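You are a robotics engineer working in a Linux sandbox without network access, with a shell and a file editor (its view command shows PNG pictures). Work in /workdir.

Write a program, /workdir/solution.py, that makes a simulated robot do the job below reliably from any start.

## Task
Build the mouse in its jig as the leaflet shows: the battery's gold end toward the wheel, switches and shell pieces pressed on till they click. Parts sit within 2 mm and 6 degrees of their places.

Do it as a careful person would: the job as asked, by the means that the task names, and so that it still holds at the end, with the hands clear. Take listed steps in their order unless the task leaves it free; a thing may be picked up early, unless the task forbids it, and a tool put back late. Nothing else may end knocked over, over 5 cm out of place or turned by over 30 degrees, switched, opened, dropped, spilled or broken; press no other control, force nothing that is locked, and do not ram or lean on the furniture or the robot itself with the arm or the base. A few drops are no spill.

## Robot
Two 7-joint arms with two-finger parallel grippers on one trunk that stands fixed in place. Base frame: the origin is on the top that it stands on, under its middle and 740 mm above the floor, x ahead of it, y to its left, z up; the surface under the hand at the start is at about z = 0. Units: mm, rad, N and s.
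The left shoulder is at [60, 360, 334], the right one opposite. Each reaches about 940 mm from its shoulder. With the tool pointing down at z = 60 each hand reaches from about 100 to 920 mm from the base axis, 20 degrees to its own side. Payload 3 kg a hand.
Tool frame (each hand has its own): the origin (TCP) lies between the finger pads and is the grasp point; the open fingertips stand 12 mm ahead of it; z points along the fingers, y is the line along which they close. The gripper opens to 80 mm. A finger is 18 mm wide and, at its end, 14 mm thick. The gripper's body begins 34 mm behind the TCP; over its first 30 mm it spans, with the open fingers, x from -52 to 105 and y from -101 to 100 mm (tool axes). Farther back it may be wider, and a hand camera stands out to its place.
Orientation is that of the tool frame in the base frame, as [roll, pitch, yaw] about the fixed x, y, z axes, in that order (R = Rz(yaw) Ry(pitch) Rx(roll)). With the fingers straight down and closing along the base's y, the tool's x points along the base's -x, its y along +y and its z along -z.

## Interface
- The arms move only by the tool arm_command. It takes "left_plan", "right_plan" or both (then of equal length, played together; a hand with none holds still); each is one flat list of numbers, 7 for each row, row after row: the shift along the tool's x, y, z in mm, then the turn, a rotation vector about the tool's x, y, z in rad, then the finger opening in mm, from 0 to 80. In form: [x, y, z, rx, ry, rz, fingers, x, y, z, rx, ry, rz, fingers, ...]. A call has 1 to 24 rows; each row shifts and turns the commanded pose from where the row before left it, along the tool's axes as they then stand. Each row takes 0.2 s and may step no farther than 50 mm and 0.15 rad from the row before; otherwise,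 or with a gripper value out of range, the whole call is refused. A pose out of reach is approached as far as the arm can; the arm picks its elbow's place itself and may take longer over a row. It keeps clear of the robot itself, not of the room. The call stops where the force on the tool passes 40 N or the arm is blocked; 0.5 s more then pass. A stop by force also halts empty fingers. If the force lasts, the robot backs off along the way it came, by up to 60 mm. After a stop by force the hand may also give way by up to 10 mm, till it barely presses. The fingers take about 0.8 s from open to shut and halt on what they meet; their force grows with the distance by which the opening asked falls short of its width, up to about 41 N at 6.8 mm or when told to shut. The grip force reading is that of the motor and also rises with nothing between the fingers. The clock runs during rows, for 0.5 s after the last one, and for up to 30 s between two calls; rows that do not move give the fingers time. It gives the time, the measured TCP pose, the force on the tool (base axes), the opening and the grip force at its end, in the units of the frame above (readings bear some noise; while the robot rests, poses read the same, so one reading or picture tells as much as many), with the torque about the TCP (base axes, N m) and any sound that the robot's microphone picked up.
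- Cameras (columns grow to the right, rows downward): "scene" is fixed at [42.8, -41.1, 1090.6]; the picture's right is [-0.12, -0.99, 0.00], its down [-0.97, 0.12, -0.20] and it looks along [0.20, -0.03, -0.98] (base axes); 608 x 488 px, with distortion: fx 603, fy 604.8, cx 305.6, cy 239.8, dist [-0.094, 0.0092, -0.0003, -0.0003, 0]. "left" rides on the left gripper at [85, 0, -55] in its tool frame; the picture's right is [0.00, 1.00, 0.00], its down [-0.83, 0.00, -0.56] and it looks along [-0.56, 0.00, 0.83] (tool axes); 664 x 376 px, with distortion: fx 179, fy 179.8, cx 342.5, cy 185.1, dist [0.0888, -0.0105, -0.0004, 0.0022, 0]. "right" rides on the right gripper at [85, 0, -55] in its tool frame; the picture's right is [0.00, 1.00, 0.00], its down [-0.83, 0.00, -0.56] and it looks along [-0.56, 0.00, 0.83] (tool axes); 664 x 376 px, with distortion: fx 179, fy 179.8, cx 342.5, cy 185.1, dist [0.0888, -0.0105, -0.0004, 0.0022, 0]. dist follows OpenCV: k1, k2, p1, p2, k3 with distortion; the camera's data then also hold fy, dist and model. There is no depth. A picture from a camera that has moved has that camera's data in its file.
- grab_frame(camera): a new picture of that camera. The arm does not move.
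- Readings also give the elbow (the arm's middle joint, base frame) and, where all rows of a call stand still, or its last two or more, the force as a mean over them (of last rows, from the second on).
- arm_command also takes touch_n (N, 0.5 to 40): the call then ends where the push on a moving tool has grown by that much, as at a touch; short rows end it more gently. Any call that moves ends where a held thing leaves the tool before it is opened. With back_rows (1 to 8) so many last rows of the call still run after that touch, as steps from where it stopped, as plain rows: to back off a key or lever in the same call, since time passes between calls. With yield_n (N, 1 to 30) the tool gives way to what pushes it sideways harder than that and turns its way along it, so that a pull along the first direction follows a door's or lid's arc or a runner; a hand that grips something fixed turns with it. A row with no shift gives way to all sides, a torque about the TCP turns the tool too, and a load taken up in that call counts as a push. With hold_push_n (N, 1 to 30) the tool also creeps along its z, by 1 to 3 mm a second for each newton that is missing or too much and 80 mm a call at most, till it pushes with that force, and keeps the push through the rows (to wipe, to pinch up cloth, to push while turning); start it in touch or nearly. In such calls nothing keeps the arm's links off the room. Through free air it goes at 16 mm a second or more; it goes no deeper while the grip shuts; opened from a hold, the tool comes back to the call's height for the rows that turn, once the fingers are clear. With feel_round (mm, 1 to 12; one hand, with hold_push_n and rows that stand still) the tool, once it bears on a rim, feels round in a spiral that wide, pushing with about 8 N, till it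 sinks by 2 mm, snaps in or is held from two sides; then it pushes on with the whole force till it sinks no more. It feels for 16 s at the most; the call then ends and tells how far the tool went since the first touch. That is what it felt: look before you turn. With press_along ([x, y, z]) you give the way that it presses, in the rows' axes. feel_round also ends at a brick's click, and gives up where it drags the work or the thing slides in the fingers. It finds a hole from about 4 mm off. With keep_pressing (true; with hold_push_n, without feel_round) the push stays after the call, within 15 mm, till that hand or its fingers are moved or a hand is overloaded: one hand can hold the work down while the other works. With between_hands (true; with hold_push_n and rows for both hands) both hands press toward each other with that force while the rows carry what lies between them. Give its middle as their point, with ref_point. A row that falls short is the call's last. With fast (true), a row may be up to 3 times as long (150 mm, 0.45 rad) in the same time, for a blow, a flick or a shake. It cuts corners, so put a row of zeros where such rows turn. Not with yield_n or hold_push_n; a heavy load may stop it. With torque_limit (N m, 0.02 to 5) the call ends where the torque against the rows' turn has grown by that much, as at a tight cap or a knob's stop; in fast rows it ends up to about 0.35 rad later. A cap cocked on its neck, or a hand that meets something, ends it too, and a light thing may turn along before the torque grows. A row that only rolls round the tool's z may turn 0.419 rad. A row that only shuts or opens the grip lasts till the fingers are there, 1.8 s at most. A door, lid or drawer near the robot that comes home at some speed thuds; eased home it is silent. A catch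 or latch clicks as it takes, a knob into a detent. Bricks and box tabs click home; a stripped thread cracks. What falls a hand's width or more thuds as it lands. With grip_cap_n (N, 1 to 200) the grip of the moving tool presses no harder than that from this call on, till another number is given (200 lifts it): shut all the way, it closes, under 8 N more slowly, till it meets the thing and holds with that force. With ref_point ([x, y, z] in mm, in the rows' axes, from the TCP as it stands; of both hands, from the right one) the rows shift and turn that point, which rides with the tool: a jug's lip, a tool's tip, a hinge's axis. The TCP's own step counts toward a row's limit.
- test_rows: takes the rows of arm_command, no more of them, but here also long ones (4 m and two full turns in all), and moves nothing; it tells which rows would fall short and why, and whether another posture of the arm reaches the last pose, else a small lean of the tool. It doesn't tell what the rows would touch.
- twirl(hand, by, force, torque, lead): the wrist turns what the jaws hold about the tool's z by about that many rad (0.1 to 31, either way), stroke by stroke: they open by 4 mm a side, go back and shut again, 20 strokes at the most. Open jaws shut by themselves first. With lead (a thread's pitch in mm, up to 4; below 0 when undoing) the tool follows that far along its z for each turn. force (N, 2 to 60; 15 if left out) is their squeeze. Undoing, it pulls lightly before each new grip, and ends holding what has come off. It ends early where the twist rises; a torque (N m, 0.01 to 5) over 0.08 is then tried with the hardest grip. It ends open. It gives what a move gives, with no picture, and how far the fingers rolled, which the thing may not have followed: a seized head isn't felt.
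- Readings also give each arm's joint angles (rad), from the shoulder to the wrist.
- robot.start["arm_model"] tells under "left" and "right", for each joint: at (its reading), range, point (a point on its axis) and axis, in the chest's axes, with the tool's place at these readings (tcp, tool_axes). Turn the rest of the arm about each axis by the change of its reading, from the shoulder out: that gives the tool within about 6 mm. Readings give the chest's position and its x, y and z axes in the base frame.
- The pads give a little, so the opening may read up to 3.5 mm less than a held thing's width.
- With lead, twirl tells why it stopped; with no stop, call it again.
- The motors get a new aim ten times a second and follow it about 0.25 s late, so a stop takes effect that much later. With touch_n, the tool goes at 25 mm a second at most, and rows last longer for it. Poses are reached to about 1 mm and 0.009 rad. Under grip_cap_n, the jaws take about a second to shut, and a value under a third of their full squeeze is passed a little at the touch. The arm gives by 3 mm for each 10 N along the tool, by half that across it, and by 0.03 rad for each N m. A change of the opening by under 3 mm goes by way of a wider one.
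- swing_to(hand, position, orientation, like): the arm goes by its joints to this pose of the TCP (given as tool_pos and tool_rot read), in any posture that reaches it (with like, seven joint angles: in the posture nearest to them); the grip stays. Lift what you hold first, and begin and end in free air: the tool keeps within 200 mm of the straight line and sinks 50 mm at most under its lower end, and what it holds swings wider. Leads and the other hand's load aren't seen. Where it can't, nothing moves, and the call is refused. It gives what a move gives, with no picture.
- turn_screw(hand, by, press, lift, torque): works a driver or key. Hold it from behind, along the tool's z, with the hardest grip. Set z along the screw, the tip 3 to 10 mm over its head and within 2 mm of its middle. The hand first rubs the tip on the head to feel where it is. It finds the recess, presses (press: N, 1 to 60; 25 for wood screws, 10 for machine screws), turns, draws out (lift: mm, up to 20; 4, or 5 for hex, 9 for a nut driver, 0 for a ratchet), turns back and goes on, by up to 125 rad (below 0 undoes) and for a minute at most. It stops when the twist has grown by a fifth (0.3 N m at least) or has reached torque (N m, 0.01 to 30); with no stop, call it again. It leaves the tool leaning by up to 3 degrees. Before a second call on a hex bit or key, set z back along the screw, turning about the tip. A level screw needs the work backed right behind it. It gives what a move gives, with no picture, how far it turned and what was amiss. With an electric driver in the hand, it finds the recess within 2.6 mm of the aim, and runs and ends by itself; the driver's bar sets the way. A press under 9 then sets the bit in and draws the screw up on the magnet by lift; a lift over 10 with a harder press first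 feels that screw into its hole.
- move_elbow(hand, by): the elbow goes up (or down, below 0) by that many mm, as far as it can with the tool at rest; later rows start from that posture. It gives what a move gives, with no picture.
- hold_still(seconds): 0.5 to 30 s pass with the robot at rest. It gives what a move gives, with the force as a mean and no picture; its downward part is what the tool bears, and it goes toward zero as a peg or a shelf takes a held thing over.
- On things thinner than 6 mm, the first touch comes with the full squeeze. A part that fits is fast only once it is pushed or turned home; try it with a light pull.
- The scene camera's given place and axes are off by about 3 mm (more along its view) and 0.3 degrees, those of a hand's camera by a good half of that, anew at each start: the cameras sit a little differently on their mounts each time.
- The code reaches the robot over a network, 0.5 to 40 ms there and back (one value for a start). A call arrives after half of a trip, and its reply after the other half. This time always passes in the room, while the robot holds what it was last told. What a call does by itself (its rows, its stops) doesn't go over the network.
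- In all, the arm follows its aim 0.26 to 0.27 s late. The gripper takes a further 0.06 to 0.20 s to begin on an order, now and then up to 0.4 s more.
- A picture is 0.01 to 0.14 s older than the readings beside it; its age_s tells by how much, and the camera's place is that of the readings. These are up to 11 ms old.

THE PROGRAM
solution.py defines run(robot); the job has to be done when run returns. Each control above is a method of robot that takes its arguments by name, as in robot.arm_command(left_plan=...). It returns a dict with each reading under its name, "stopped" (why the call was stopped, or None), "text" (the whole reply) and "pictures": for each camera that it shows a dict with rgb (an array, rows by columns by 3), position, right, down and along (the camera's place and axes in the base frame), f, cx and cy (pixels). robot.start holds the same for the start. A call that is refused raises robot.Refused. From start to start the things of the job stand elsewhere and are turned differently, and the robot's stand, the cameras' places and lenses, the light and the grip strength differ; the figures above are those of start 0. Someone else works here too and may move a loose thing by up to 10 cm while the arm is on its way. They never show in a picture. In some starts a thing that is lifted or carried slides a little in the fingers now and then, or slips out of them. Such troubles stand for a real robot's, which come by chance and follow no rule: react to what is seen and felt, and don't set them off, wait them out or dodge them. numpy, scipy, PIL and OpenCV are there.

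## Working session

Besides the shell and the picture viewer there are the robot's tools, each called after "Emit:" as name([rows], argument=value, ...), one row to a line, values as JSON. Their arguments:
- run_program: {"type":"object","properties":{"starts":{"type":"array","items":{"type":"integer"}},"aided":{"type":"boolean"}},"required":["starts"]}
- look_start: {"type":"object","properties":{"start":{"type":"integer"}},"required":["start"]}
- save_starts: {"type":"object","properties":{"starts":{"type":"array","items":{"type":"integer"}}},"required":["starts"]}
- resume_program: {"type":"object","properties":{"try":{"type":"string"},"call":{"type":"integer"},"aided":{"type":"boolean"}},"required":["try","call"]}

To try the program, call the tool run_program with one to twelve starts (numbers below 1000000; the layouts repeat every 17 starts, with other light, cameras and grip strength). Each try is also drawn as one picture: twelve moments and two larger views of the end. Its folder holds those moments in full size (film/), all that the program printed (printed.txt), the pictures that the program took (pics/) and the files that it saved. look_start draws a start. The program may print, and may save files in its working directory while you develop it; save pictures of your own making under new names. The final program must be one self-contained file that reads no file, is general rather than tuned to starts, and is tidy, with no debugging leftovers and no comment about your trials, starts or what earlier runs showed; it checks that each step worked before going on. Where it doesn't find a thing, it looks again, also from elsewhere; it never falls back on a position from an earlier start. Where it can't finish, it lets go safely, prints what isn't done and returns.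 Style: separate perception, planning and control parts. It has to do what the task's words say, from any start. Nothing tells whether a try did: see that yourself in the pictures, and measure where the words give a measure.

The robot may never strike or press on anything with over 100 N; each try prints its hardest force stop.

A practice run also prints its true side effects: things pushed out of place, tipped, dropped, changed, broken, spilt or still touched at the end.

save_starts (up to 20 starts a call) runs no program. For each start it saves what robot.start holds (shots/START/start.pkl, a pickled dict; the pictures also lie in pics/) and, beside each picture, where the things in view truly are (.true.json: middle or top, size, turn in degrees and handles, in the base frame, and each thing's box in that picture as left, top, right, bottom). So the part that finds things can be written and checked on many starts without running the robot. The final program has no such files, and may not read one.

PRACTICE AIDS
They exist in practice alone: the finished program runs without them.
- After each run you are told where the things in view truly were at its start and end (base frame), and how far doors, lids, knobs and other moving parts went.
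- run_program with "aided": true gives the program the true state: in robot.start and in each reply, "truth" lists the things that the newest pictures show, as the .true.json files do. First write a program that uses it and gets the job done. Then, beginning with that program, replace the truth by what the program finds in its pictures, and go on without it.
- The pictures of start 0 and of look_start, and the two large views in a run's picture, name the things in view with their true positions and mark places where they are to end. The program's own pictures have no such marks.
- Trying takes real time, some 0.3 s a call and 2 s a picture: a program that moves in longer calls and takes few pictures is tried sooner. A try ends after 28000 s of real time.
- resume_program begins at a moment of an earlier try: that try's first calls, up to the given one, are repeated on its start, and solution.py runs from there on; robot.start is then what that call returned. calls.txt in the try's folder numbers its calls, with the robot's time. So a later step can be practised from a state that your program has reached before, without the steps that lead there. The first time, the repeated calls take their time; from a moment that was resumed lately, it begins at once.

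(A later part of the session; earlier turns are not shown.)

```bash
cd /workdir && cat src/20_view.py src/22_calib.py
```

```text
# =============================================================================
# PERCEPTION: cameras, drawing shapes, and fitting them to pictures
# =============================================================================

def stated_pose(data):
    axes = np.column_stack([data["right"], data["down"], data["along"]])
    return pose(Rotation.from_matrix(axes).as_matrix(), data["position"])


class Picture:
    """A camera's picture with the camera's pose (x right, y down, z along its view)."""

    def __init__(self, data, at):
        self.pose = at
        self.rgb = np.asarray(data["rgb"], np.float32)
        self.focal = np.array([data["f"], data.get("fy", data["f"])])
        self.middle = np.array([data["cx"], data["cy"]])
        self.distortion = data.get("dist", np.zeros(5))
        self.open = np.ones(self.rgb.shape[:2], np.float32)

    def project(self, points):
        local = apply(inverse(self.pose), points)
        x, y = np.moveaxis(local[..., :2] / np.maximum(local[..., 2:], 1), -1, 0)
        k1, k2, p1, p2, k3 = self.distortion
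        r2 = np.minimum(x * x + y * y, 5)
        gain = 1 + r2 * (k1 + r2 * (k2 + r2 * k3))
        skew = 2 * np.clip(p1 * y + p2 * x, -0.1, 0.1)
        return np.stack([x * (gain + skew) + p2 * r2, y * (gain + skew) + p1 * r2], -1) * self.focal + self.middle

    def sample(self, grid):
        """The colours seen toward a grid of points, and where they are seen at all."""
        pixels = np.clip(self.project(grid), -9, 9999).astype(np.float32)
        return (cv2.remap(self.rgb, pixels, None, cv2.INTER_CUBIC, borderMode=cv2.BORDER_REPLICATE),
                cv2.remap(self.open, pixels, None, cv2.INTER_LINEAR) > 0.99)


def spread_out(counts):
    """For runs of the given lengths: each element's run, and its place in that run."""
    run = np.repeat(np.arange(len(counts)), counts)
    return run, np.arange(len(run)) - (np.cumsum(counts) - counts)[run]


def lookup(image, pixels):
    pixels = np.asarray(pixels, np.float32)
    flat = pixels.reshape(len(pixels), -1, 2)
    values = cv2.remap(image, flat, None, cv2.INTER_LINEAR) if len(flat) else np.zeros(0)
    return values.reshape(pixels.shape[:-1] + image.shape[2:])


@dataclass
class Outline:
    """Points on the visible edges of a shape, in the shape's frame and in a view."""
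    points: np.ndarray
    pixels: np.ndarray
    across: np.ndarray
    lengths: np.ndarray
    outer: np.ndarray
    crease: np.ndarray
    ends: np.ndarray
    shares: np.ndarray
    faces: np.ndarray


class Lens:
    """An ideal camera that looks from `position` straight at `target`."""

    def __init__(self, position, target, radius, scale, right=X):
        along = unit(target - position)
        self.pose = pose(tool_axes(along, np.cross(along, right)), position)
        self.scale, self.size = scale, int(2 * radius * scale) + 1
        self.focal = scale * np.linalg.norm(target - position)
        self.middle = (self.size - 1) / 2
        self.cover = np.zeros(self.size ** 2, np.int64)

    def pixels(self, local):
        return local[..., :2] / np.maximum(local[..., 2:], 1) * self.focal + self.middle

    def project(self, points):
        return self.pixels(apply(inverse(self.pose), points))

    def depths(self, shape, at):
        """For each pixel, the nearness of the shape (high bits) and the number of its triangle plus one."""
        relative = inverse(self.pose) @ at
        local, normals = apply(relative, shape.vertices), shape.normals @ relative[:3, :3].T
        levels = shape.levels + normals @ relative[:3, 3]
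        front = np.flatnonzero((levels < -1e-3) & (local[shape.triangles, 2].min(1) > 5))
        corners = self.pixels(local)[shape.triangles[front]]
        corners = np.take_along_axis(corners, np.argsort(corners[..., 1], 1)[..., None], 1)
        top, bottom = np.clip(np.ceil(corners[:, ::2, 1]), 0, self.size).astype(int).T
        run, row = spread_out(bottom - top)
        row += top[run]
        a, b, c = corners[run].transpose(1, 2, 0)

        def crossing(p, q):
            return p[0] + (q[0] - p[0]) * (row - p[1]) / np.maximum(q[1] - p[1], 1e-9)

        sides = np.sort([crossing(a, c), np.where(row < b[1], crossing(a, b), crossing(b, c))], 0)
        left, right = np.clip(np.ceil(sides), 0, self.size).astype(int)
        face = front[run]
        slope = normals[face] / levels[face, None] * (1e9 / self.focal)
        first = slope[:, 0] * (left - self.middle) + slope[:, 1] * (row - self.middle) + slope[:, 2] * self.focal
        span, column = spread_out(right - left)
        nearness = (first[span] + slope[span, 0] * column).astype(np.int64)
        result = np.zeros(self.size ** 2, np.int64)
        np.maximum.at(result, (row * self.size + left)[span] + column, nearness << 16 | face[span] + 1)
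        return result

    def hide_behind(self, shape, at):
        self.cover = np.maximum(self.cover, self.depths(shape, at) >> 16 << 16)

    def draw(self, shape, at):
        """The number of the shape's triangle seen in each pixel, or -1."""
        return ((np.maximum(self.cover, self.depths(shape, at)) & 0xFFFF) - 1).reshape(self.size, self.size)

    def outline(self, shape, at, spacing=0.7):
        faces = self.draw(shape, at)
        relative = inverse(self.pose) @ at
        ends, pairs, sharp = shape.edges
        facing = (shape.normals @ inverse(relative)[:3, 3] > shape.levels)[pairs].sum(1)
        ends = ends[(facing == 1) | (sharp & (facing == 2))]
        tips = self.pixels(apply(relative, shape.vertices))[ends]
        along = tips[:, 1] - tips[:, 0]
        lengths = np.minimum(np.linalg.norm(along, axis=1) / self.scale, 150)
        counts = np.ceil(lengths / spacing).astype(int)
        edge, place = spread_out(counts)
        shares = ((place + 0.5) / counts[edge])[:, None]
        points = shape.vertices[ends[edge, 0]] * (1 - shares) + shape.vertices[ends[edge, 1]] * shares
        pixels = self.pixels(apply(relative, points))
        across = unit(along[edge, ::-1] * (1, -1))
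        beside = np.clip(np.round(pixels + np.array([-1.1, 1.1])[:, None, None] * across), 0, self.size - 1)
        seen = faces[beside[..., 1].astype(int), beside[..., 0].astype(int)]
        touching = (seen >= 0) & (np.abs((shape.normals[seen] * points).sum(-1) - shape.levels[seen]) < 0.35)
        crease = touching.all(0) & (shape.colours[seen[0]] == shape.colours[seen[1]])
        flat = crease & ((shape.normals[seen[0]] * shape.normals[seen[1]]).sum(1) > 0.85)
        keep = touching.any(0) & ~flat & (np.abs(pixels - self.middle).max(1) < self.middle - 2)
        across[seen[0] < 0] *= -1
        columns = points, pixels, across, (lengths / np.maximum(counts, 1))[edge], (seen < 0).any(0), crease, ends[edge], shares
        return Outline(*(column[keep] for column in columns), faces)


COLOUR_AXES = np.array([(0.33, 0.34, 0.33), (1.0, -1.0, 0.0), (0.5, 0.5, -1.0)], np.float32)


class View(Lens):
    """The part of a picture round one point, free of distortion, with its colour gradients."""

    def __init__(self, picture, target, radius, frame=np.eye(4), finest=5.0):
        camera = inverse(frame) @ picture.pose
        depth = max(apply(inverse(camera), target)[2], 20)
        self.sharpness = picture.focal[0] / depth
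        super().__init__(camera[:3, 3], target, radius, np.clip(1.5 * self.sharpness, 2.0, finest), camera[:3, 0])
        steps = (np.arange(self.size) - self.middle) / self.scale
        grid = np.dstack([*np.meshgrid(steps, steps), np.full((self.size, self.size), self.focal / self.scale)])
        self.rgb, seen = picture.sample(apply(frame @ self.pose, grid))
        self.seen = cv2.erode(seen.astype(np.float32), np.ones((5, 5)))
        grain = self.scale / self.sharpness
        channels = cv2.GaussianBlur(self.rgb @ COLOUR_AXES.T, (0, 0), 0.5 * grain)
        light = cv2.GaussianBlur(channels[..., 0], (0, 0), 5 * grain) + 25
        gain = (self.seen * grain / light)[..., None]
        self.gradient = [cv2.Scharr(channels, -1, *order, scale=1 / 32) * gain for order in ((1, 0), (0, 1))]

    def edge_strength(self, outline, offsets):
        """How strong an edge (0 to 1) runs parallel to the outline at these offsets (mm) across it."""
        across = outline.across[:, None].astype(np.float32)
        pixels = outline.pixels[:, None] + across * (offsets[:, None] * self.scale)
        gx, gy = (lookup(g, pixels) for g in self.gradient)
        normal = np.linalg.norm(gx * across[..., :1] + gy * across[..., 1:], axis=-1)
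        askew = np.linalg.norm(gx * across[..., 1:] - gy * across[..., :1], axis=-1)
        return normal / (normal + 0.04), normal ** 2 / (normal ** 2 + 4 * askew ** 2 + 1e-9)

    def match(self, outline, reach):
        """For each outline point: how far off (mm) the likeliest edge within reach lies, and its weight."""
        reach = max(reach, 1.3 / self.sharpness)
        count = int(np.ceil(reach * self.scale * 1.5))
        offsets = np.linspace(-reach, reach, 2 * count + 1)
        strength, parallel = self.edge_strength(outline, offsets)
        before, middle, after = strength[:, :-2], strength[:, 1:-1], strength[:, 2:]
        merit = (middle >= before) * (middle > after) * middle ** 2 * parallel[:, 1:-1]
        best = np.arange(len(merit)), (merit * np.exp(-1.2 * (offsets[1:-1] / reach) ** 2)).argmax(1)
        nudge = (after[best] - before[best]) / np.maximum(2 * (2 * middle[best] - before[best] - after[best]), 1e-6)
        weights = merit[best] * outline.lengths * np.where(outline.crease, 0.5, 1)
        return offsets[1:-1][best[1]] + np.clip(nudge, -0.5, 0.5) * reach / count, weights
def small_motion(six):
    return pose(turn(six[3:]), six[:3])


def flat_grid(centre, half_width, half_length, scale):
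    xs, ys = (np.arange(-int(half * scale), int(half * scale) + 1) / scale for half in (half_width, half_length))
    return np.dstack([*np.meshgrid(xs, ys), np.zeros((len(ys), len(xs)))]) + centre


def find_pin(picture, guess, reach=8, scale=5):
    """The middle of the pale top of a jig pin near `guess`, or None."""
    grid = flat_grid(guess, reach + PIN_RADIUS + 2, reach + PIN_RADIUS + 2, scale)
    rgb, seen = picture.sample(grid)
    rim = np.linalg.norm(flat_grid(0, PIN_RADIUS + 1.6, PIN_RADIUS + 1.6, scale), axis=2) - PIN_RADIUS
    kernel = -rim * np.exp(-(rim / 0.6) ** 2)
    kernel /= np.where(kernel > 0, kernel[kernel > 0].sum(), -kernel[kernel < 0].sum())
    paleness = cv2.GaussianBlur(rgb @ np.float32([-0.6, 0.3, 1.3]), (0, 0), 1.2)
    response = cv2.matchTemplate(paleness, kernel.astype(np.float32), cv2.TM_CCORR)
    column, row = np.add(cv2.minMaxLoc(response[1:-1, 1:-1])[3], 1)
    size = len(kernel)
    if response[row, column] < 12 or not seen[row:row + size, column:column + size].all():
        return None
    lines = response[row, column - 1:column + 2], response[row - 1:row + 2, column]
    nudge = [np.clip((c - a) / (2 * (2 * b - a - c) + 1e-9), -0.5, 0.5) / scale for a, b, c in lines]
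    return grid[row + size // 2, column + size // 2] + (*nudge, 0)


class HandCamera:
    """Where a hand's camera truly sits, and how its stated place errs."""

    DESIGN = pose(tool_axes((-0.5608, 0, 0.828), -X), (85, 0, -55))

    def __init__(self):
        self.error = np.eye(4)
        self.bias = np.zeros(6)

    @property
    def mount(self):
        return self.DESIGN @ self.error

    def unbiased(self, data):
        stated = stated_pose(data)
        return pose(turn(-self.bias[3:]) @ stated[:3, :3], stated[:3, 3] - self.bias[:3])

    def picture(self, data):
        return Picture(data, self.unbiased(data) @ self.error)

    def calibrate(self, shots, jig):
        """Learns the errors from pictures of the jig's pins; gives the jig's pose and how many sightings agree."""
        self.bias = np.mean([np.r_[difference(stated_pose(data), data["tool"] @ self.DESIGN)] for data in shots], 0)
        state, sightings = np.zeros(12), []
        stiffness = np.repeat([0.02, 10, 0.01, 3, 1000, 1], [3, 3, 2, 1, 2, 1])

        def misses(values):
            error, pins = small_motion(values[:6]), apply(jig @ small_motion(values[6:]), PINS)
            return np.array([100 * (unit(apply(inverse(camera @ error), pins[i])) - ray)
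                             for camera, i, ray in sightings])

        for reach in (9, 3):
            self.error, sightings = small_motion(state[:6]), []
            for data in shots:
                picture = self.picture(data)
                for i, guess in enumerate(apply(jig @ small_motion(state[6:]), PINS)):
                    pin = find_pin(picture, guess, reach) if np.linalg.norm(guess - picture.pose[:3, 3]) < 230 else None
                    if pin is not None:
                        sightings.append((self.unbiased(data), i, unit(apply(inverse(picture.pose), pin))))
            if len(sightings) < 8:
                return jig, 0
            for scale in (1.5, 0.15):
                state = least_squares(lambda values: np.r_[misses(values).ravel(), values * stiffness], state,
                                      loss="cauchy", f_scale=scale, x_scale="jac").x
        self.error = small_motion(state[:6])
        return jig @ small_motion(state[6:]), int((np.linalg.norm(misses(state), axis=1) < 0.35).sum())
```

```bash
cd /workdir && cat src/40_kin.py src/60_arm.py lib.py
```

```text
# =============================================================================
# PLANNING: postures of the arms and ways between them
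# =============================================================================

HAND_BALLS = np.array([(0, y, -66, 40) for y in (-72, -36, 0, 36, 72)]
                      + [(85, 0, -55, 24), (50, 0, -70, 15), (-38, 0, -58, 25), (0, -40, -15, 22), (0, 40, -15, 22),
                         (0, 0, -125, 58), (0, 0, -175, 55), (0, 0, -215, 55)], float)
WRIST_BALLS = 3


class Kinematics:
    """One arm as a chain of joints; all methods take many postures at once."""

    def __init__(self, model, chest):
        self.rest = np.array(model["at"])
        self.low, self.high = np.array(model["range"]).T
        self.points = np.array(model["point"]) + chest
        self.axes = unit(model["axis"])
        self.tool = pose(np.array(model["tool_axes"]).T, np.array(model["tcp"]) + chest)
        self.cross = np.array([np.cross(np.eye(3), a) for a in self.axes])
        self.shoulder = self.points[0]
        self.radii = np.r_[HAND_BALLS[:, 3], 72, 62, 62, 80, 72, 68, 68]

    def forward(self, joints):
        """Tool poses, and the points and directions of the joints' axes."""
        joints = np.atleast_2d(joints)
        frame = np.tile(np.eye(4), (len(joints), 1, 1))
        points, axes = [], []
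        for i, angle in enumerate((joints - self.rest).T):
            points.append(frame[:, :3, :3] @ self.points[i] + frame[:, :3, 3])
            axes.append(frame[:, :3, :3] @ self.axes[i])
            step = np.tile(np.eye(4), (len(joints), 1, 1))
            angle, k = angle[:, None, None], self.cross[i]
            step[:, :3, :3] += np.sin(angle) * k + (1 - np.cos(angle)) * (k @ k)
            step[:, :3, 3] = self.points[i] - step[:, :3, :3] @ self.points[i]
            frame = frame @ step
        return frame @ self.tool, np.stack(points, 1), np.stack(axes, 1)

    def margin(self, joints):
        return np.minimum(joints - self.low, self.high - joints)

    def solve(self, targets, seeds, rounds=45, relax=True):
        """Joint angles for the target poses, and which of them are reached."""
        joints = np.array(seeds, float)
        targets = np.broadcast_to(targets, (len(joints), 4, 4))
        for step in range(rounds + 1):
            tool, points, axes = self.forward(joints)
            miss = np.c_[(targets[:, :3, 3] - tool[:, :3, 3]) / 300,
                         turn_vector(targets[:, :3, :3] @ tool[:, :3, :3].transpose(0, 2, 1))]
            if step == rounds:
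                break
            jacobian = np.concatenate([np.cross(axes, tool[:, None, :3, 3] - points) / 300, axes], 2)
            ease = np.clip(self.margin(joints) / 0.25, 0.08, 1)[..., None] * jacobian
            undo = ease @ np.linalg.inv(jacobian.transpose(0, 2, 1) @ ease + 3e-4 * np.eye(6))
            drift = np.zeros_like(joints)
            if relax and step < rounds - 8:
                drift = 0.25 * (np.exp((self.low - joints) / 0.25) - np.exp((joints - self.high) / 0.25))
                drift[:, 2] -= 0.04 * joints[:, 2]
            rest = miss - np.einsum("nj,njk->nk", drift, jacobian)
            change = drift + np.einsum("njk,nk->nj", undo, rest)
            change *= np.minimum(1, 0.45 / np.maximum(np.abs(change).max(1, keepdims=True), 1e-9))
            joints = np.clip(joints + change, self.low + 0.02, self.high - 0.02)
        return joints, np.linalg.norm(miss, axis=1) < 1.5e-3

    def seeds(self, target):
        """Postures with the elbow up from which to look for a way to the target."""
        reach = target[:3, 3] - 200 * target[:3, 2] - self.shoulder
        bearing = np.arctan2(reach[1], reach[0]) * self.axes[0, 2]
        return np.array([(bearing, -0.2, 0, 2.4, forearm, 0.9, roll)
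                         for forearm, roll in ((0, -2.7), (0, -0.8), (0, 1.1), (1.5, -2.2), (1.5, 0.6),
                                               (-1.5, -2.2), (-1.5, 0.6))])

    def balls(self, joints):
        """Centres of balls that cover the hand, the wrist, the forearm and the upper arm."""
        tool, points, _ = self.forward(joints)
        hand = HAND_BALLS[:, :3] @ tool[:, :3, :3].transpose(0, 2, 1) + tool[:, None, :3, 3]
        shoulder, upper, elbow, wrist = (points[:, i] for i in (1, 2, 3, 4))
        links = [wrist, 0.7 * wrist + 0.3 * elbow, 0.35 * wrist + 0.65 * elbow, elbow,
                 0.85 * upper + 0.15 * shoulder, 0.55 * upper + 0.45 * shoulder, 0.25 * upper + 0.75 * shoulder]
        return np.concatenate([hand, np.stack(links, 1)], 1)

    def strain(self, joints):
        return np.exp(-self.margin(joints) / 0.15).sum(-1) + 0.08 * np.abs(joints[..., 2])


class Room:
    """What stands fixed: the table, the trunk, the arms' feet and the leaflet behind the work board."""

    def __init__(self, shoulders):
        self.shoulders = shoulders
        self.leaflet_foot = pose(None, (470, 0, 0))

    def distance(self, points):
        x, y, z = np.moveaxis(apply(inverse(self.leaflet_foot), points), -1, 0)
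        leaflet = np.maximum.reduce([0.566 * z - 0.824 * x, z - 268, np.abs(y) - 265])
        drum = np.maximum(np.hypot(points[..., 0], points[..., 1]) - 55, points[..., 2] - 95)
        gaps = [leaflet, drum, box_distance(points, (-110, -28, 86), (82, 28, 116)),
                segment_distance(points, (0, 0, 110), (-230, 0, 900)) - 28]
        for sx, sy, sz in self.shoulders:
            inner = sy - np.sign(sy) * 150
            gaps.append(segment_distance(points, (sx, sy, 0), (sx, sy, sz)) - 72)
            gaps.append(box_distance(points, (sx - 92, min(inner, sy), 0), (sx + 92, max(inner, sy), 18)))
            gaps.append(segment_distance(points, (sx, sy, 55), (sx, 0.45 * inner + 0.55 * sy, 35)) - 76)
        return np.minimum.reduce(gaps)


class Reach:
    """Chooses postures for an arm, and ways between postures, that touch nothing."""

    def __init__(self, kinematics, room):
        self.kin, self.room = kinematics, room
        self.random = np.random.default_rng(0)

    def clearance(self, joints, others=None, hand=True):
        """The least gap to the room and to the other arm's balls."""
        first = 0 if hand else len(HAND_BALLS) - WRIST_BALLS
        balls, radii = self.kin.balls(joints)[:, first:], self.kin.radii[first:]
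        gaps = np.minimum(self.room.distance(balls[:, :-2]), balls[:, :-2, 2] - 45) - radii[:-2]
        gap = gaps.min(1)
        if others is not None:
            between = np.linalg.norm(balls[:, :, None] - others, axis=-1) - radii[:, None] - self.kin.radii
            gap = np.minimum(gap, between.min((1, 2)))
        return gap

    def postures(self, chains, others=None, near=None):
        """For each chain of nearby tool poses, the easiest postures along it and their strain (inf: none)."""
        chains = np.array(chains)
        seeds = np.array([self.kin.seeds(chain[0]) for chain in chains])
        count = seeds.shape[1]
        joints, track, cost = seeds.reshape(-1, 7), [], 0
        for i in range(chains.shape[1]):
            joints, reached = self.kin.solve(np.repeat(chains[:, i], count, 0), joints, 12 if i else 45, relax=not i)
            gap = self.clearance(joints, others, hand=False)
            fine = reached & (gap > 3)
            if i:
                fine &= np.abs(joints - track[-1]).max(1) < 1.0
            cost = np.maximum(cost, np.where(fine, self.kin.strain(joints) + np.exp(-np.maximum(gap, 0) / 15), np.inf))
            track.append(joints)
        if near is not None:
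            cost = cost + 0.02 * np.abs(joints - near).sum(1)
        best = cost.reshape(-1, count).argmin(1) + count * np.arange(len(chains))
        return np.stack(track, 1)[best], cost[best]

    def way_is_free(self, a, b, others):
        share = np.linspace(0, 1, 25)
        joints = a + share[:, None] * (b - a)
        gaps = self.clearance(joints, others)
        needed = np.minimum(20, np.minimum(gaps[0] + 40 * share, gaps[-1] + 40 * (1 - share)) - 3)
        tool = self.kin.forward(joints)[0][:, :3, 3]
        return bool((gaps >= needed).all() and tool[:, 2].min() > min(tool[0, 2], tool[-1, 2]) - 35
                    and segment_distance(tool, tool[0], tool[-1] + 1e-3).max() < 170)

    def way(self, a, b, others):
        """Postures to swing through, ending with b, or None."""
        if self.way_is_free(a, b, others):
            return [b]
        ends = [[a], [b]]
        for attempt in range(150):
            spread = 0.1 + 0.004 * attempt
            via = a + self.random.uniform(0.1, 0.9) * (b - a) + self.random.normal(0, spread, 7)
            via[1] -= self.random.uniform(0, 0.6)
            via = np.clip(via, self.kin.low + 0.1, self.kin.high - 0.1)
            if self.clearance(via, others)[0] < 20:
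                continue
            free = self.way_is_free(a, via, others), self.way_is_free(via, b, others)
            if all(free):
                return [via, b]
            for side in (0, 1):
                if free[side] and len(ends[side]) < 8:
                    ends[side].append(via)
        for first, second in itertools.product(ends[0][1:], ends[1][1:]):
            if self.way_is_free(first, second, others):
                return [first, second, b]
        return None
# =============================================================================
# CONTROL: moving the arms
# =============================================================================

class Setback(Exception):
    """A step did not work; it may be tried again."""


class Arm:
    """One arm with its gripper and camera."""

    def __init__(self, robot, side, readings, room):
        self.robot, self.side, self.readings = robot, side, readings
        self.kin = Kinematics(readings["arm_model"][side], np.array(readings["chest position"]))
        self.reach = Reach(self.kin, room)
        self.other = None
        self.aim = self.pose
        self.opening = min(80.0, self.width)
        self.mount_error = np.eye(4)
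        self.sounds = []

    def read(self, name):
        return np.array(self.readings[f"{self.side}_{name}"], float)

    @property
    def pose(self):
        return pose(Rotation.from_euler("xyz", self.read("tool_rot")).as_matrix(), self.read("tool_pos"))

    @property
    def joints(self):
        return self.read("joint angles")

    @property
    def width(self):
        return float(self.read("grip_width"))

    @property
    def force(self):
        return self.read("contact_force")

    @property
    def balls(self):
        return self.kin.balls(self.joints)[0]

    def call(self, control, **arguments):
        reply = getattr(self.robot, control)(**arguments)
        self.readings.update(reply)
        self.sounds += [line for line in reply["text"].splitlines() if "sound" in line or "heard" in line]
        return reply

    def rows(self, targets, step):
        rows, at = [], self.aim
        for target in targets:
            shift = target[:3, 3] - at[:3, 3]
            twist = turn_vector(at[:3, :3].T @ target[:3, :3])
            count = int(max(np.linalg.norm(shift) / step, np.linalg.norm(twist) / 0.14)) + 1
            for i in range(count):
                axes = at[:3, :3] @ turn(twist * i / count)
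                rows.append([*(axes.T @ shift / count), *(twist / count), self.opening])
            at = target
        return rows

    def move(self, *targets, step=45.0, rest=0, **options):
        """Goes straight through the targets and returns why it stopped early, or None."""
        rows = self.rows(targets, step) + [[0] * 6 + [self.opening]] * rest
        self.aim = targets[-1].copy() if targets else self.aim
        for first in range(0, len(rows), 24):
            plan = [float(v) for row in rows[first:first + 24] for v in row]
            reply = self.call("arm_command", **{f"{self.side}_plan": plan}, **options)
            stopped = reply["stopped"] or ("out of reach" if "out of reach" in reply["text"] else None)
            if stopped or "hold_push_n" in options or "yield_n" in options:
                self.aim = self.pose
            if stopped:
                return stopped
        return None

    def travel(self, *targets, **options):
        stopped = self.move(*targets, **options)
        if stopped:
            raise Setback(f"the {self.side} arm stopped on its way: {stopped}")

    def set_fingers(self, opening, force=None):
        self.opening = float(np.clip(opening, 0, 80))
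        self.move(rest=2, **({"grip_cap_n": force} if force else {}))

    def swing(self, joints, target=None):
        """Goes by the joints to a posture, round whatever is in the way."""
        way = self.reach.way(self.joints, joints, self.other.balls)
        if way is None:
            raise Setback(f"the {self.side} arm finds no free way")
        for via in way:
            goal = target if via is way[-1] and target is not None else self.kin.forward(via)[0][0]
            try:
                reply = self.call("swing_to", hand=self.side, position=goal[:3, 3].tolist(), like=via.tolist(),
                                  orientation=Rotation.from_matrix(goal[:3, :3]).as_euler("xyz").tolist())
            except self.robot.Refused as refusal:
                raise Setback(f"the {self.side} arm may not swing: {refusal}") from None
            self.aim = self.pose if reply["stopped"] else goal.copy()
            if reply["stopped"]:
                raise Setback(f"the {self.side} arm stopped in a swing: {reply['stopped']}")

    def park(self):
        """Waits beside the work board, out of the other arm's way."""
        target = pose(DOWN, self.kin.shoulder * (1, 1, 0) + (300, np.sign(self.kin.shoulder[1]) * 110, 330))
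        if separation(self.pose, target)[0] > 20:
            self.swing(self.reach.postures([[target]])[0][0, 0], target)
"""dev: loads all src parts into one namespace"""
import glob as _g, pickle, time, sys, os
for _f in sorted(_g.glob('/workdir/src/*.py')):
    exec(compile(open(_f).read(),_f,'exec'),globals())
np.set_printoptions(precision=3,suppress=True,linewidth=170)
class Logged:
    """wraps the robot, logs all calls"""
    def __init__(s,robot):
        s._r=robot; s.start=robot.start; s.Refused=robot.Refused; s.log=[]; s.shots=[]; s.tag=''; s.last=robot.start
    def __getattr__(s,name):
        def f(**kw):
            t=time.time(); r=getattr(s._r,name)(**kw)
            if 'time' in r: s.last=r
            s.log.append((name,kw,{k:v for k,v in r.items() if k!='pictures'},time.time()-t))
            if name=='grab_frame':
                p=dict(r['pictures'][kw['camera']]); p.update(tag=s.tag,cam=kw['camera'],call=len(s.log),truth=r.get('truth'),read={k:v for k,v in s.last.items() if k not in('pictures','truth','arm_model')})
                s.shots.append(p)
            return r
        return f
    def save(s):
        pickle.dump(s.shots,open('shots.pkl','wb')); pickle.dump(s.log,open('log.pkl','wb'))
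        pickle.dump({k:v for k,v in s.start.items() if k!='pictures'},open('start.pkl','wb'))
def make_arms(robot):
    rd=dict(robot.start)
    room=Room([np.array(rd['arm_model'][h]['point'][0])+rd['chest position'] for h in('left','right')])
    L,R=[Arm(robot,h,rd,room) for h in('left','right')]; L.other=R; R.other=L
    return L,R,room
def dev_start(robot):
    L,R,room=make_arms(robot)
    for a in (L,R):
        p=a.pose; a.move(pose(DOWN,[p[0,3],p[1,3],max(340,p[2,3])]),pose(DOWN,[min(p[0,3],450),p[1,3],max(340,p[2,3])]))
    for a in sorted((L,R),key=lambda a:-a.pose[1,3]*np.sign(a.kin.shoulder[1])): a.park()
    return L,R,room
def goto(a,*chain):
    q,c=a.reach.postures([chain[::-1]],a.other.balls,a.joints)
    if not np.isfinite(c[0]): print('unreachable',chain[-1][:3,3]); return False
    a.swing(q[0,-1],chain[0])
    if len(chain)>1: a.travel(*chain[1:],rest=1)
    return True
```

```bash
cd /workdir && cat mdl.py fitm.py t5.py t6.py; cat solution.py
```

```text
"""dev: parametric models"""
from lib import *
DARK,GREY,LIGHT,GREEN,RED,ORANGE,TEAL,BLUE,GOLD=range(9)
def egg(P,inset=0,n=56):
    a=np.arange(n)*2*np.pi/n; c,s=np.cos(a),np.sin(a)
    e=np.where(s>0,P['nf'],P['nr']); L=np.where(s>0,P['yf']-P['y0'],P['y0']-P['yr'])-inset
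    r=(abs(c)**e+abs(s)**e)**(-1/e)
    return np.c_[(P['hw']-inset)*r*c,P['y0']+L*r*s]
def base(P):
    S=[prism(egg(P,.5),0,P['floor'],DARK),tube(egg(P),egg(P,P['rimw']),0,P['rim'],DARK)]
    f=P['floor']
    S+=[socket(0,P['ly'],P['lw'],P['ll'],P['lt'],f,P['lz'],DARK),socket(0,P['by'],P['bw'],P['bl'],P['bt'],f,P['bz'],DARK),
        socket(0,P['ny'],P['nw'],P['nl'],P['nt'],f,P['nz'],DARK),
        prism(rectangle(0,P['plus'],P['pl'],P['pw']),f,f+.1,LIGHT),prism(rectangle(0,P['plus'],P['pw'],P['pl']),f,f+.1,LIGHT),prism(rectangle(0,P['minus'],P['ml'],P['mw']),f,f+.1,LIGHT),
        prism(rectangle(0,P['c1y'],P['c1w'],.8),f,P['c1z'],LIGHT),prism(rectangle(0,P['c2y'],P['c2w'],.8),f,P['c2z'],LIGHT),
        prism(circle(0,P['j0'],P['jr']),0,P['jz'],LIGHT),prism(circle(0,P['j3'],P['jr']),0,P['jz'],LIGHT)]
    for s in(-1,1):
        S+=[socket(s*P['ax'],P['ay'],P['aw'],P['al'],P['at'],f,P['az'],DARK),socket(s*P['cx'],P['cy'],P['cw'],P['cl'],P['at'],f,P['cz'],DARK),
            tube(circle(s*P['wx'],P['wy'],P['wo']),circle(s*P['wx'],P['wy'],P['wi']),f,P['wz'],DARK),
            prism(circle(s*P['px'],P['py'],P['pr'],12),f,P['pz'],DARK),prism(circle(s*P['px'],P['py'],P['pr2'],12),P['pz'],P['pz2'],DARK),
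            prism(circle(s*P['qx'],P['qy'],P['qr'],12),f,P['pz'],DARK),prism(rectangle(s*P['rx'],P['ry'],P['rw'],P['rl']),f,P['pz'],DARK),
            prism(rectangle(s*(P['bw']+P['bt'])/2,P['sy'],P['bt'],P['sl']),f,P['sz'],DARK),
            prism(circle(s*P['j1x'],P['j1y'],P['jr']),0,P['jz'],LIGHT),prism(circle(s*P['j2x'],P['j2y'],P['jr']),0,P['jz'],LIGHT)]
    return Shape(S)
P0={'base':dict(hw=28,y0=6,yf=56,yr=-56,nf=2.8,nr=2.1,floor=2,rimw=2.2,rim=7,ly=11,lw=19,ll=13,lt=1.2,lz=4,by=-25.2,bw=15.2,bl=51.5,bt=1.3,bz=5,
  ny=51.3,nw=5.8,nl=3.2,nt=1.2,nz=11,plus=-9.3,pl=7,pw=1.6,minus=-41,ml=5,mw=2.2,c1y=1,c1w=8,c1z=12,c2y=-51.5,c2w=6,c2z=8,j0=61,j3=-61,jr=4,jz=5,
  ax=19.5,ay=15,aw=4,al=10.6,at=1.6,az=14,cx=19,cy=-6,cw=4.5,cl=6.6,cz=14,wx=17,wy=-25,wo=7.2,wi=6.1,wz=5,px=18.2,py=27.5,pr=3,pz=7,pr2=1.4,pz2=11,qx=11,qy=42,qr=2.4,
  rx=12,ry=11.5,rw=1.6,rl=10,sy=-24,sl=32,sz=7,j1x=32,j1y=30.3,j2x=28.3,j2y=-37.5)}
def fingers(P,w):
    S=[]
    for s in(-1,1):
        o=np.array([(w/2+P['y0'],P['z0']),(w/2+P['y1'],P['z0']),(w/2+P['y1'],P['z1']),(w/2+P['y0'],P['z1'])])*(s,1)
        S.append(prism(o,-P['x'],P['x'],DARK,0))
        S.append(loft([np.insert(rectangle(0,s*(w/2+(a+b)/2),2*x,b-a),2,z,1) for a,b,x,z in((P['y1'],P['y2'],P['x'],P['z1']),(P['y1'],P['y2'],P['x'],P['z0']),(P['y3'],P['y4'],P['x2'],P['z2']),(P['y3'],P['y4'],P['x2'],-36))],LIGHT))
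    return Shape(S)
P0['fingers']=dict(y0=0,y1=8.5,y2=14,z0=-6,z1=12,x=8.8,y3=16,y4=26,x2=10.4,z2=-22)
def lens(P): return Shape([prism(rectangle(0,0,P['w'],P['l']),0,P['h'],LIGHT),prism(rectangle(0,0,P['w2'],P['l2']),P['h'],P['h2'],LIGHT)])
P0['lens']=dict(w=18,l=12,h=3,w2=12,l2=5,h2=15)
def switch(P): return Shape([prism(rectangle(0,0,P['w'],P['l']),0,P['h'],RED),prism(rectangle(0,0,P['w2'],P['l2']),P['h'],P['h2'],LIGHT)])
P0['switch']=dict(w=6,l=13,h=8.4,w2=3,l2=2,h2=9.4)
def weight(P): return Shape([prism(circle(0,0,P['r']),0,P['h'],LIGHT)])
P0['weight']=dict(r=5.5,h=14)
def battery(P): return Shape([prism(circle(0,0,P['r']),P['a'],P['b'],BLUE,1),prism(circle(0,0,P['r']),P['b'],P['c'],GOLD,1),prism(circle(0,0,P['r2'],12),P['c'],25,LIGHT,1)])
P0['battery']=dict(r=7,a=-25,b=10,c=24,r2=2.5)
def wheel(P): return Shape([prism(circle(0,0,P['r'],28),-P['w'],P['w'],DARK,0),prism(circle(0,0,P['r2']),-P['w2'],P['w2'],LIGHT,0),prism(circle(0,0,P['r3'],12),-7,7,LIGHT,0)])
P0['wheel']=dict(r=12,w=3.5,r2=8.5,w2=3.8,r3=1.5)
def key(P):
    return Shape([prism(rectangle(0,0,P['w'],P['t']),0,P['h'],ORANGE),prism([(P['y1'],P['z1']),(P['y1'],P['z1']+P['ct']),(P['y0'],P['z0']+P['ct']),(P['y0'],P['z0'])],-P['cw'],P['cw'],ORANGE,0)])
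P0['key']=dict(w=6,t=2,h=25,y1=3,y0=-13,z1=24.5,z0=26,ct=2,cw=4.5)
def pcb(P):
    t=P['t']
    S=[prism([(P['x1'],P['y1']),(P['x2'],P['y2']),(P['x3'],P['y3']),(-P['x3'],P['y3']),(-P['x2'],P['y2']),(-P['x1'],P['y1'])],0,t,GREEN),
       tube(rectangle(0,(P['y0']+P['y1'])/2,2*P['x0'],P['y1']-P['y0']),rectangle(0,P['wy'],P['ww'],P['wl']),0,t,GREEN),
       socket(0,P['ky'],P['kw'],P['kl'],P['kt'],t,P['kz'],DARK)]
    for s in(-1,1):
        S+=[socket(s*P['sx'],P['sy'],P['sw'],P['sl'],P['st'],t,P['sz'],DARK),prism(rectangle(s*P['cx'],P['cy'],P['cw'],P['cl']),t,P['cz'],DARK),
            prism(circle(s*P['hx'],27.7,P['hr'],12),t,t+.05,DARK),
            prism(rectangle(s*P['tx'],P['ty'],P['tw'],P['tl']),t,P['tz'],LIGHT)]
        for e in(-1,1):
            S.append(prism([(P['ty']+e*P['g0'],P['tz']),(P['ty']+e*P['tl']/2,P['tz']),(P['ty']+e*P['tl']/2,P['tz2']),(P['ty']+e*P['g1'],P['tz2'])],s*P['tx']-P['tw']/2,s*P['tx']+P['tw']/2,LIGHT,0))
    return Shape(S)
P0['pcb']=dict(t=1.6,x1=22,y1=23,x2=21.5,y2=34,x3=16.5,y3=45,y0=5,x0=14,wy=11.3,ww=14,wl=7,ky=20,kw=7,kl=3,kt=1.2,kz=8,sx=12,sy=36.5,sw=6.8,sl=13.8,st=1,sz=3.5,cx=10.5,cy=11.5,cw=3.6,cl=7,cz=2.6,hx=18,hr=2,tx=5.7,ty=34.5,tw=3,tl=10,tz=15,tz2=19,g0=1.7,g1=2.5)
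"""dev: bundle fit of shape parameters, object poses and camera mounts"""
from mdl import *
import mdl, json
from mont import mont
@functools.cache
def load(run):
    S=pickle.load(open(f'runs/{run}/shots.pkl','rb'))
    for s in S:
        if s['cam']!='scene': s['tool']=tool(run,s,s['cam']); s['width']=s['read'][s['cam']+'_grip_width']
    return S
def vec(v): return pose(turn(v[3:]),v[:3])
DB=pickle.load(open('db.pkl','rb')) if os.path.exists('db.pkl') else {'P':{},'mount':{},'pose':{}}
def save(): pickle.dump(DB,open('db.pkl','wb'))
def params(name): return {**P0[name],**DB['P'].get(name,{})}
def camera(run,h):
    c=HandCamera(); c.error,c.bias=DB['cal'][run.split('_')[1],h]; return c
def pic(run,s): return camera(run,s['cam']).picture(s)
def tool(run,s,h): return pose(Rotation.from_euler('xyz',s['read'][h+'_tool_rot']).as_matrix(),s['read'][h+'_tool_pos'])
MR=turn(-Z*np.pi/2)
def overlay(v,shape,T,px=360,g=.6,edges=True):
    k=px/v.size; im=cv2.resize((255*(np.clip(v.rgb,0,255)/255)**g).astype(np.uint8)[...,::-1],(px,px),interpolation=cv2.INTER_CUBIC).copy()
    if edges:
        o=v.outline(shape,T,max(.5,4/k/v.scale))
        for p in (o.pixels+.5)*k-.5: cv2.circle(im,tuple(np.int32(p*16)),8,(0,255,255),-1,cv2.LINE_AA,4)
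    return im
def bundle(fn,P,free,obs,poses,dof,mounts=False,reaches=(2,1.5,1,1,.7,.7,.5,.5),prior=1.,occ=None):
    """obs: (run, shot, pose key). dof: indices of the pose twist that are free (world axes)"""
    P=dict(P); Pi=dict(P); keys=list(poses); mk=sorted({(r.split('_')[1],s['cam']) for r,s,k in obs}) if mounts else []
    n=len(free)+6*len(keys)+6*len(mk)
    for reach in reaches:
        sh={k:fn(P,k) for k in keys}; dV={k:[(fn({**P,f:P[f]+1e-3},k).vertices-sh[k].vertices)/1e-3 for f in free] for k in keys}
        H=np.zeros((n,n)); g=np.zeros(n); E=W=0
        for run,s,k in obs:
            T=poses[k]; p=pic(run,s); c=apply(T,sh[k].centre); v=View(p,c,sh[k].radius+4)
            if occ:
                for a,b in occ(s,k): v.hide_behind(a,b)
            o=v.outline(sh[k],T)
            if not len(o.points): continue
            d,w=v.match(o,reach); w=w/(1+(d/(reach*.4))**2)*min(v.sharpness/2,1)**2
            Xw=apply(T,o.points); loc=apply(inverse(v.pose),Xw)
            N=np.c_[o.across,-(o.across*loc[:,:2]).sum(1)/loc[:,2]]*(v.focal/v.scale/loc[:,2:])@v.pose[:3,:3].T
            J=np.zeros((len(d),n)); Nl=N@T[:3,:3]
            for i,D in enumerate(dV[k]): J[:,i]=((D[o.ends[:,0]]*(1-o.shares)+D[o.ends[:,1]]*o.shares)*Nl).sum(1)
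            i=len(free)+6*keys.index(k); J[:,i:i+6]=np.c_[N,np.cross(Xw-c,N)]
            if mounts:
                i=len(free)+6*len(keys)+6*mk.index((run.split('_')[1],s['cam'])); Nc=N@p.pose[:3,:3]
                J[:,i:i+6]=-np.c_[Nc,np.cross(apply(inverse(p.pose),Xw),Nc)]
            H+=J.T@(J*w[:,None]); g+=J.T@(w*d); E+=w@d**2; W+=w.sum()
        reg=np.r_[np.full(len(free),.3*prior),np.tile([(.01 if i<3 else 3) if i in dof else 1e12 for i in range(6)],len(keys)),np.tile([.1]*3+[3e4]*3,len(mk))]
        g[:len(free)]-=reg[:len(free)]*np.array([P[f]-Pi[f] for f in free])
        for j,m in enumerate(mk):
            i=len(free)+6*len(keys)+6*j; g[i:i+6]-=reg[i:i+6]*DB['mount'].get(m,np.zeros(6))
        x=np.linalg.solve(H+np.diag(reg),g)
        for i,f in enumerate(free): P[f]+=x[i]
        for j,k in enumerate(keys):
            t=x[len(free)+6*j:][:6]; poses[k]=shifted(turned_about(poses[k],t[3:],apply(poses[k],sh[k].centre)),t[:3])
        for j,m in enumerate(mk): DB['mount'][m]=DB['mount'].get(m,np.zeros(6))+x[len(free)+6*len(keys)+6*j:][:6]
    print('rms',round(float(np.sqrt(E/W)),3),'W',round(float(W)))
    return P
def show(P): print(' '.join(f'{k}={v:.2f}' for k,v in P.items()))
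from fitm import *
def near(s,name):
    ts=[t for t in s['truth'] if t['name']==name]
    return min(ts,key=lambda t:np.linalg.norm(np.array(t['centre'])[:2]-(s['tool'][:2,3]+s['position'][:2])/2)) if ts else None
def group(name,tags):
    G={}
    for r in('004_start0','005_start10','005_start13'):
        for s in load(r):
            if s['tag'] in (name,)+tags and near(s,name):
                t=near(s,name)
                if np.linalg.norm(t['centre']-s['position'])<160: G.setdefault((r,*t['centre']),(t,[]))[1].append((r,s))
    return G
def support(obs,sh,T):
    sc=[]
    for r,s in obs:
        v=View(pic(r,s),apply(T,sh.centre),sh.radius+4); o=v.outline(sh,T); d,w=v.match(o,.7); sc.append((w/(1+(d/.3)**2)).sum()/o.lengths.sum())
    return np.mean(sc)
def fit(name,tname,tags=(),rots=None,dof=range(6),fixed=(),fn=None,n=4,px=300,P=None):
    fn=fn or getattr(mdl,name); P=P or params(name); sh=fn(P); poses={}; obs=[]
    for k,(t,O) in group(tname,tags).items():
        best=[]
        for R in (rots(t) if rots else [np.eye(3)]):
            R=turn(Z*np.radians(t['yaw']))@R; T=pose(R,t['centre']-R@sh.centre)
            if name!='wheel': T[2,3]+=12-apply(T,sh.vertices)[:,2].min()
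            ps={k:T}; sys.stdout=None; bundle(lambda P,k:sh,P,[],[(r,s,k) for r,s in O[:5]],ps,dof,False,(3,3,2,1.5,1)); sys.stdout=sys.__stdout__
            best.append((support(O[:5],sh,ps[k]),ps[k]))
        poses[k]=max(best,key=lambda b:b[0])[1]; obs+=[(r,s,k) for r,s in O]
        print(k,len(O),np.round([b[0] for b in best],2))
    P=bundle(lambda P,k:fn(P),P,[f for f in P if f not in fixed],obs,poses,dof,False,(1.5,1.5,1,1,.8,.6,.6,.5)); print(name); show(P)
    DB['P'][name]=P; sh=fn(P)
    for k,T in poses.items(): DB['pose'][name,k]=T; print('  ',(apply(T,sh.centre)-k[1:]).round(1),'tilt',np.degrees(np.arccos(T[2,2].clip(-1,1))).round(1),'low',apply(T,sh.vertices)[:,2].min().round(2))
    return [overlay(View(pic(r,s),apply(poses[k],sh.centre),sh.radius+2),sh,poses[k],px) for r,s,k in [obs[i] for i in np.linspace(0,len(obs)-1,n).astype(int)]]
from t5 import *
flat=[0,1,5]; q=np.pi/2
o=fit('lens','sensor lens',dof=flat,n=2)+fit('switch','red microswitch',dof=flat,n=1)+fit('weight','steel weight',('weight',),dof=[0,1],n=2)+fit('battery','mouse battery',('battery',),dof=[0,1,2,5],n=1)+fit('wheel','scroll wheel',dof=[0,1,2,5],n=2)
o+=fit('key','orange speed key',('key',),lambda t:[turn(Z*q*i)@turn(Y*s*1.5) for i in range(4) for s in(-1,1)],fixed=('h',),n=4)
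o+=fit('pcb','mouse circuit board',('pcb',),dof=flat,n=6)
mont(o,6,'v/a.png'); save()
import sys; sys.path.insert(0,'/workdir')
from lib import *
def run(robot):
    robot=Logged(robot)
    try: go(robot)
    finally: robot.save()
def go(robot):
    L,R,room=dev_start(robot)
    b=np.array([t for t in robot.start['truth'] if 'wheel' in t['name']][0]['centre'])-(5,85,7)
    room.leaflet_foot=pose(None,(b[0]+226,b[1],0))
    def snap(c,tag): robot.tag=tag; robot.grab_frame(camera=c)
    for a,s in ((L,1),(R,-1)):
        for yaw,pitch,roll in ((0,0,0),(0,-40,0),(0,25,0),(0,0,25),(0,0,-25),(-90,0,0),(-90,-45,0),(-90,25,0),(-180,0,0),(-180,25,0),(-180,-30,0),(70,0,0),(70,30,0),(70,-25,0)):
            Rm=turn(Z*s*np.radians(yaw))@turn(X*np.radians(roll))@turn(Y*np.radians(pitch))@DOWN
            T=pose(Rm,b-Rm@np.array([45,0,65]))
            try:
                if goto(a,shifted(T,Z*50),T):
                    snap(a.side,'base')
                    if (yaw,pitch,roll)==(0,0,0):
                        a.travel(shifted(T,Z*40)); a.call('move_elbow',hand=a.side,by=-60); snap(a.side,'base'); a.call('move_elbow',hand=a.side,by=60)
                        a.aim=a.pose
                        a.travel(shifted(T,Z*60+Y*s*120-X*100))
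                        for w in (0,20,50,80): a.set_fingers(w); snap(a.side,'own')
                    else: a.travel(shifted(T,Z*50))
            except Setback as e: print(e)
        a.park()
```

View /workdir/v/a.png

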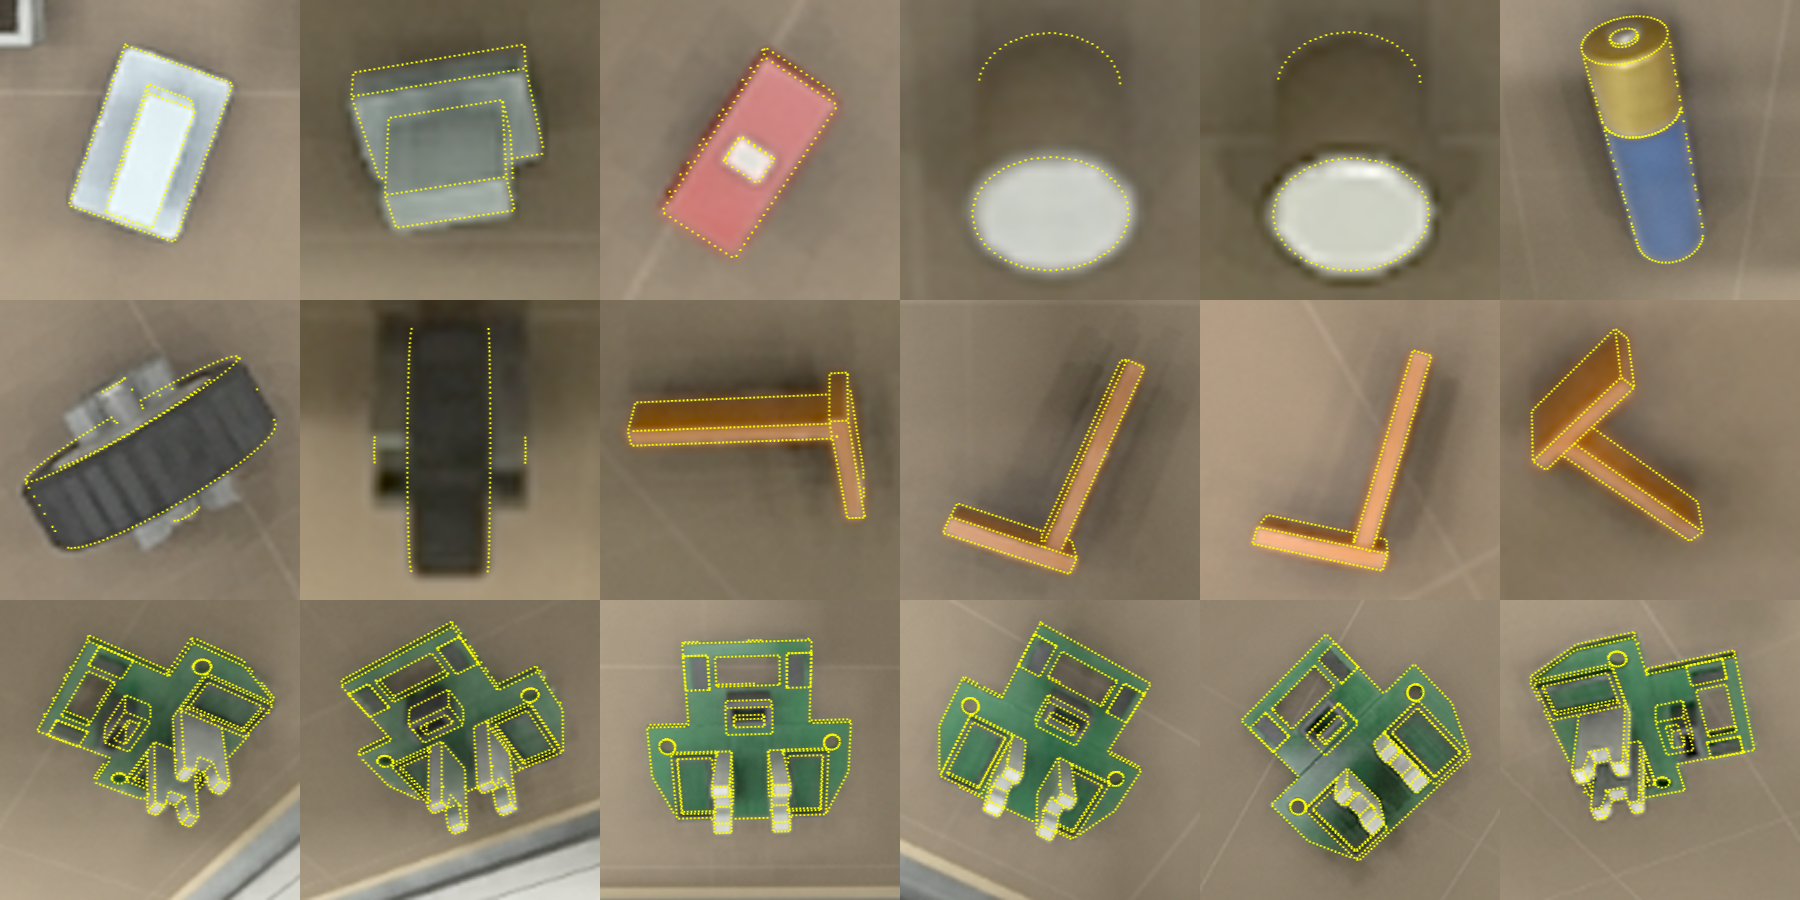

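View /workdir/start0/pics/000_scene.png

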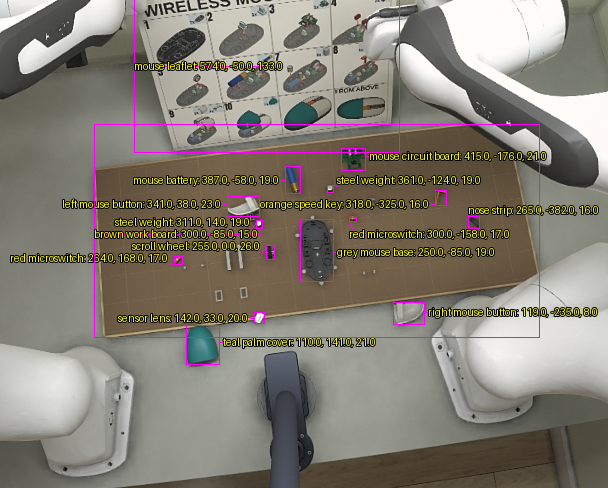

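```bash
cd /workdir && ls v runs runs/005_start10 runs/005_start10/pics | head -150; cat mont.py
```

```text
runs:
002_start17
003_start0
004_start0
005_start10
005_start13
006_start12
007_start0
007_start10
007_start13
008_start10
008_start13

runs/005_start10:
calls.txt
film
film.png
log.pkl
pics
printed.txt
shots.pkl
solution.py
start.pkl

runs/005_start10/pics:
000_left.json
000_left.png
000_right.json
000_right.png
000_scene.json
000_scene.png
006_scene.json
006_scene.png
008_left.json
008_left.png
010_left.json
010_left.png
013_left.json
013_left.png
017_right.json
017_right.png
019_right.json
019_right.png
021_right.json
021_right.png
027_left.json
027_left.png
029_left.json
029_left.png
034_left.json
034_left.png
036_left.json
036_left.png
045_left.json
045_left.png
047_left.json
047_left.png
052_left.json
052_left.png
054_left.json
054_left.png
060_left.json
060_left.png
063_left.json
063_left.png
069_left.json
069_left.png
071_left.json
071_left.png
076_left.json
076_left.png
078_left.json
078_left.png
083_left.json
083_left.png
085_left.json
085_left.png
090_left.json
090_left.png
092_left.json
092_left.png
097_left.json
097_left.png
099_left.json
099_left.png
104_left.json
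104_left.png
106_left.json
106_left.png
111_left.json
111_left.png
113_left.json
113_left.png
118_left.json
118_left.png
120_left.json
120_left.png
128_left.json
128_left.png
130_left.json
130_left.png
134_left.json
134_left.png
136_left.json
136_left.png
141_left.json
141_left.png
143_left.json
143_left.png
148_left.json
148_left.png
150_left.json
150_left.png
154_left.json
154_left.png
157_left.json
157_left.png
161_left.json
161_left.png
163_left.json
163_left.png
169_left.json
169_left.png
171_left.json
171_left.png
177_left.json
177_left.png
179_left.json
179_left.png
183_left.json
183_left.png
185_left.json
185_left.png
190_left.json
190_left.png
192_left.json
192_left.png
196_left.json
196_left.png
198_left.json
198_left.png
203_left.json
203_left.png
205_left.json
205_left.png
212_right.json
212_right.png
214_right.json
214_right.png
220_right.json
import cv2,sys,numpy as np
def mont(ims,cols,path=None):
    h=max(i.shape[0] for i in ims); w=max(i.shape[1] for i in ims)
    rows=(len(ims)+cols-1)//cols
    o=np.zeros((rows*h,cols*w,3),np.uint8)
    for k,i in enumerate(ims):
        o[k//cols*h:k//cols*h+i.shape[0],k%cols*w:k%cols*w+i.shape[1]]=i
    if path: cv2.imwrite(path,o)
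    return o
```

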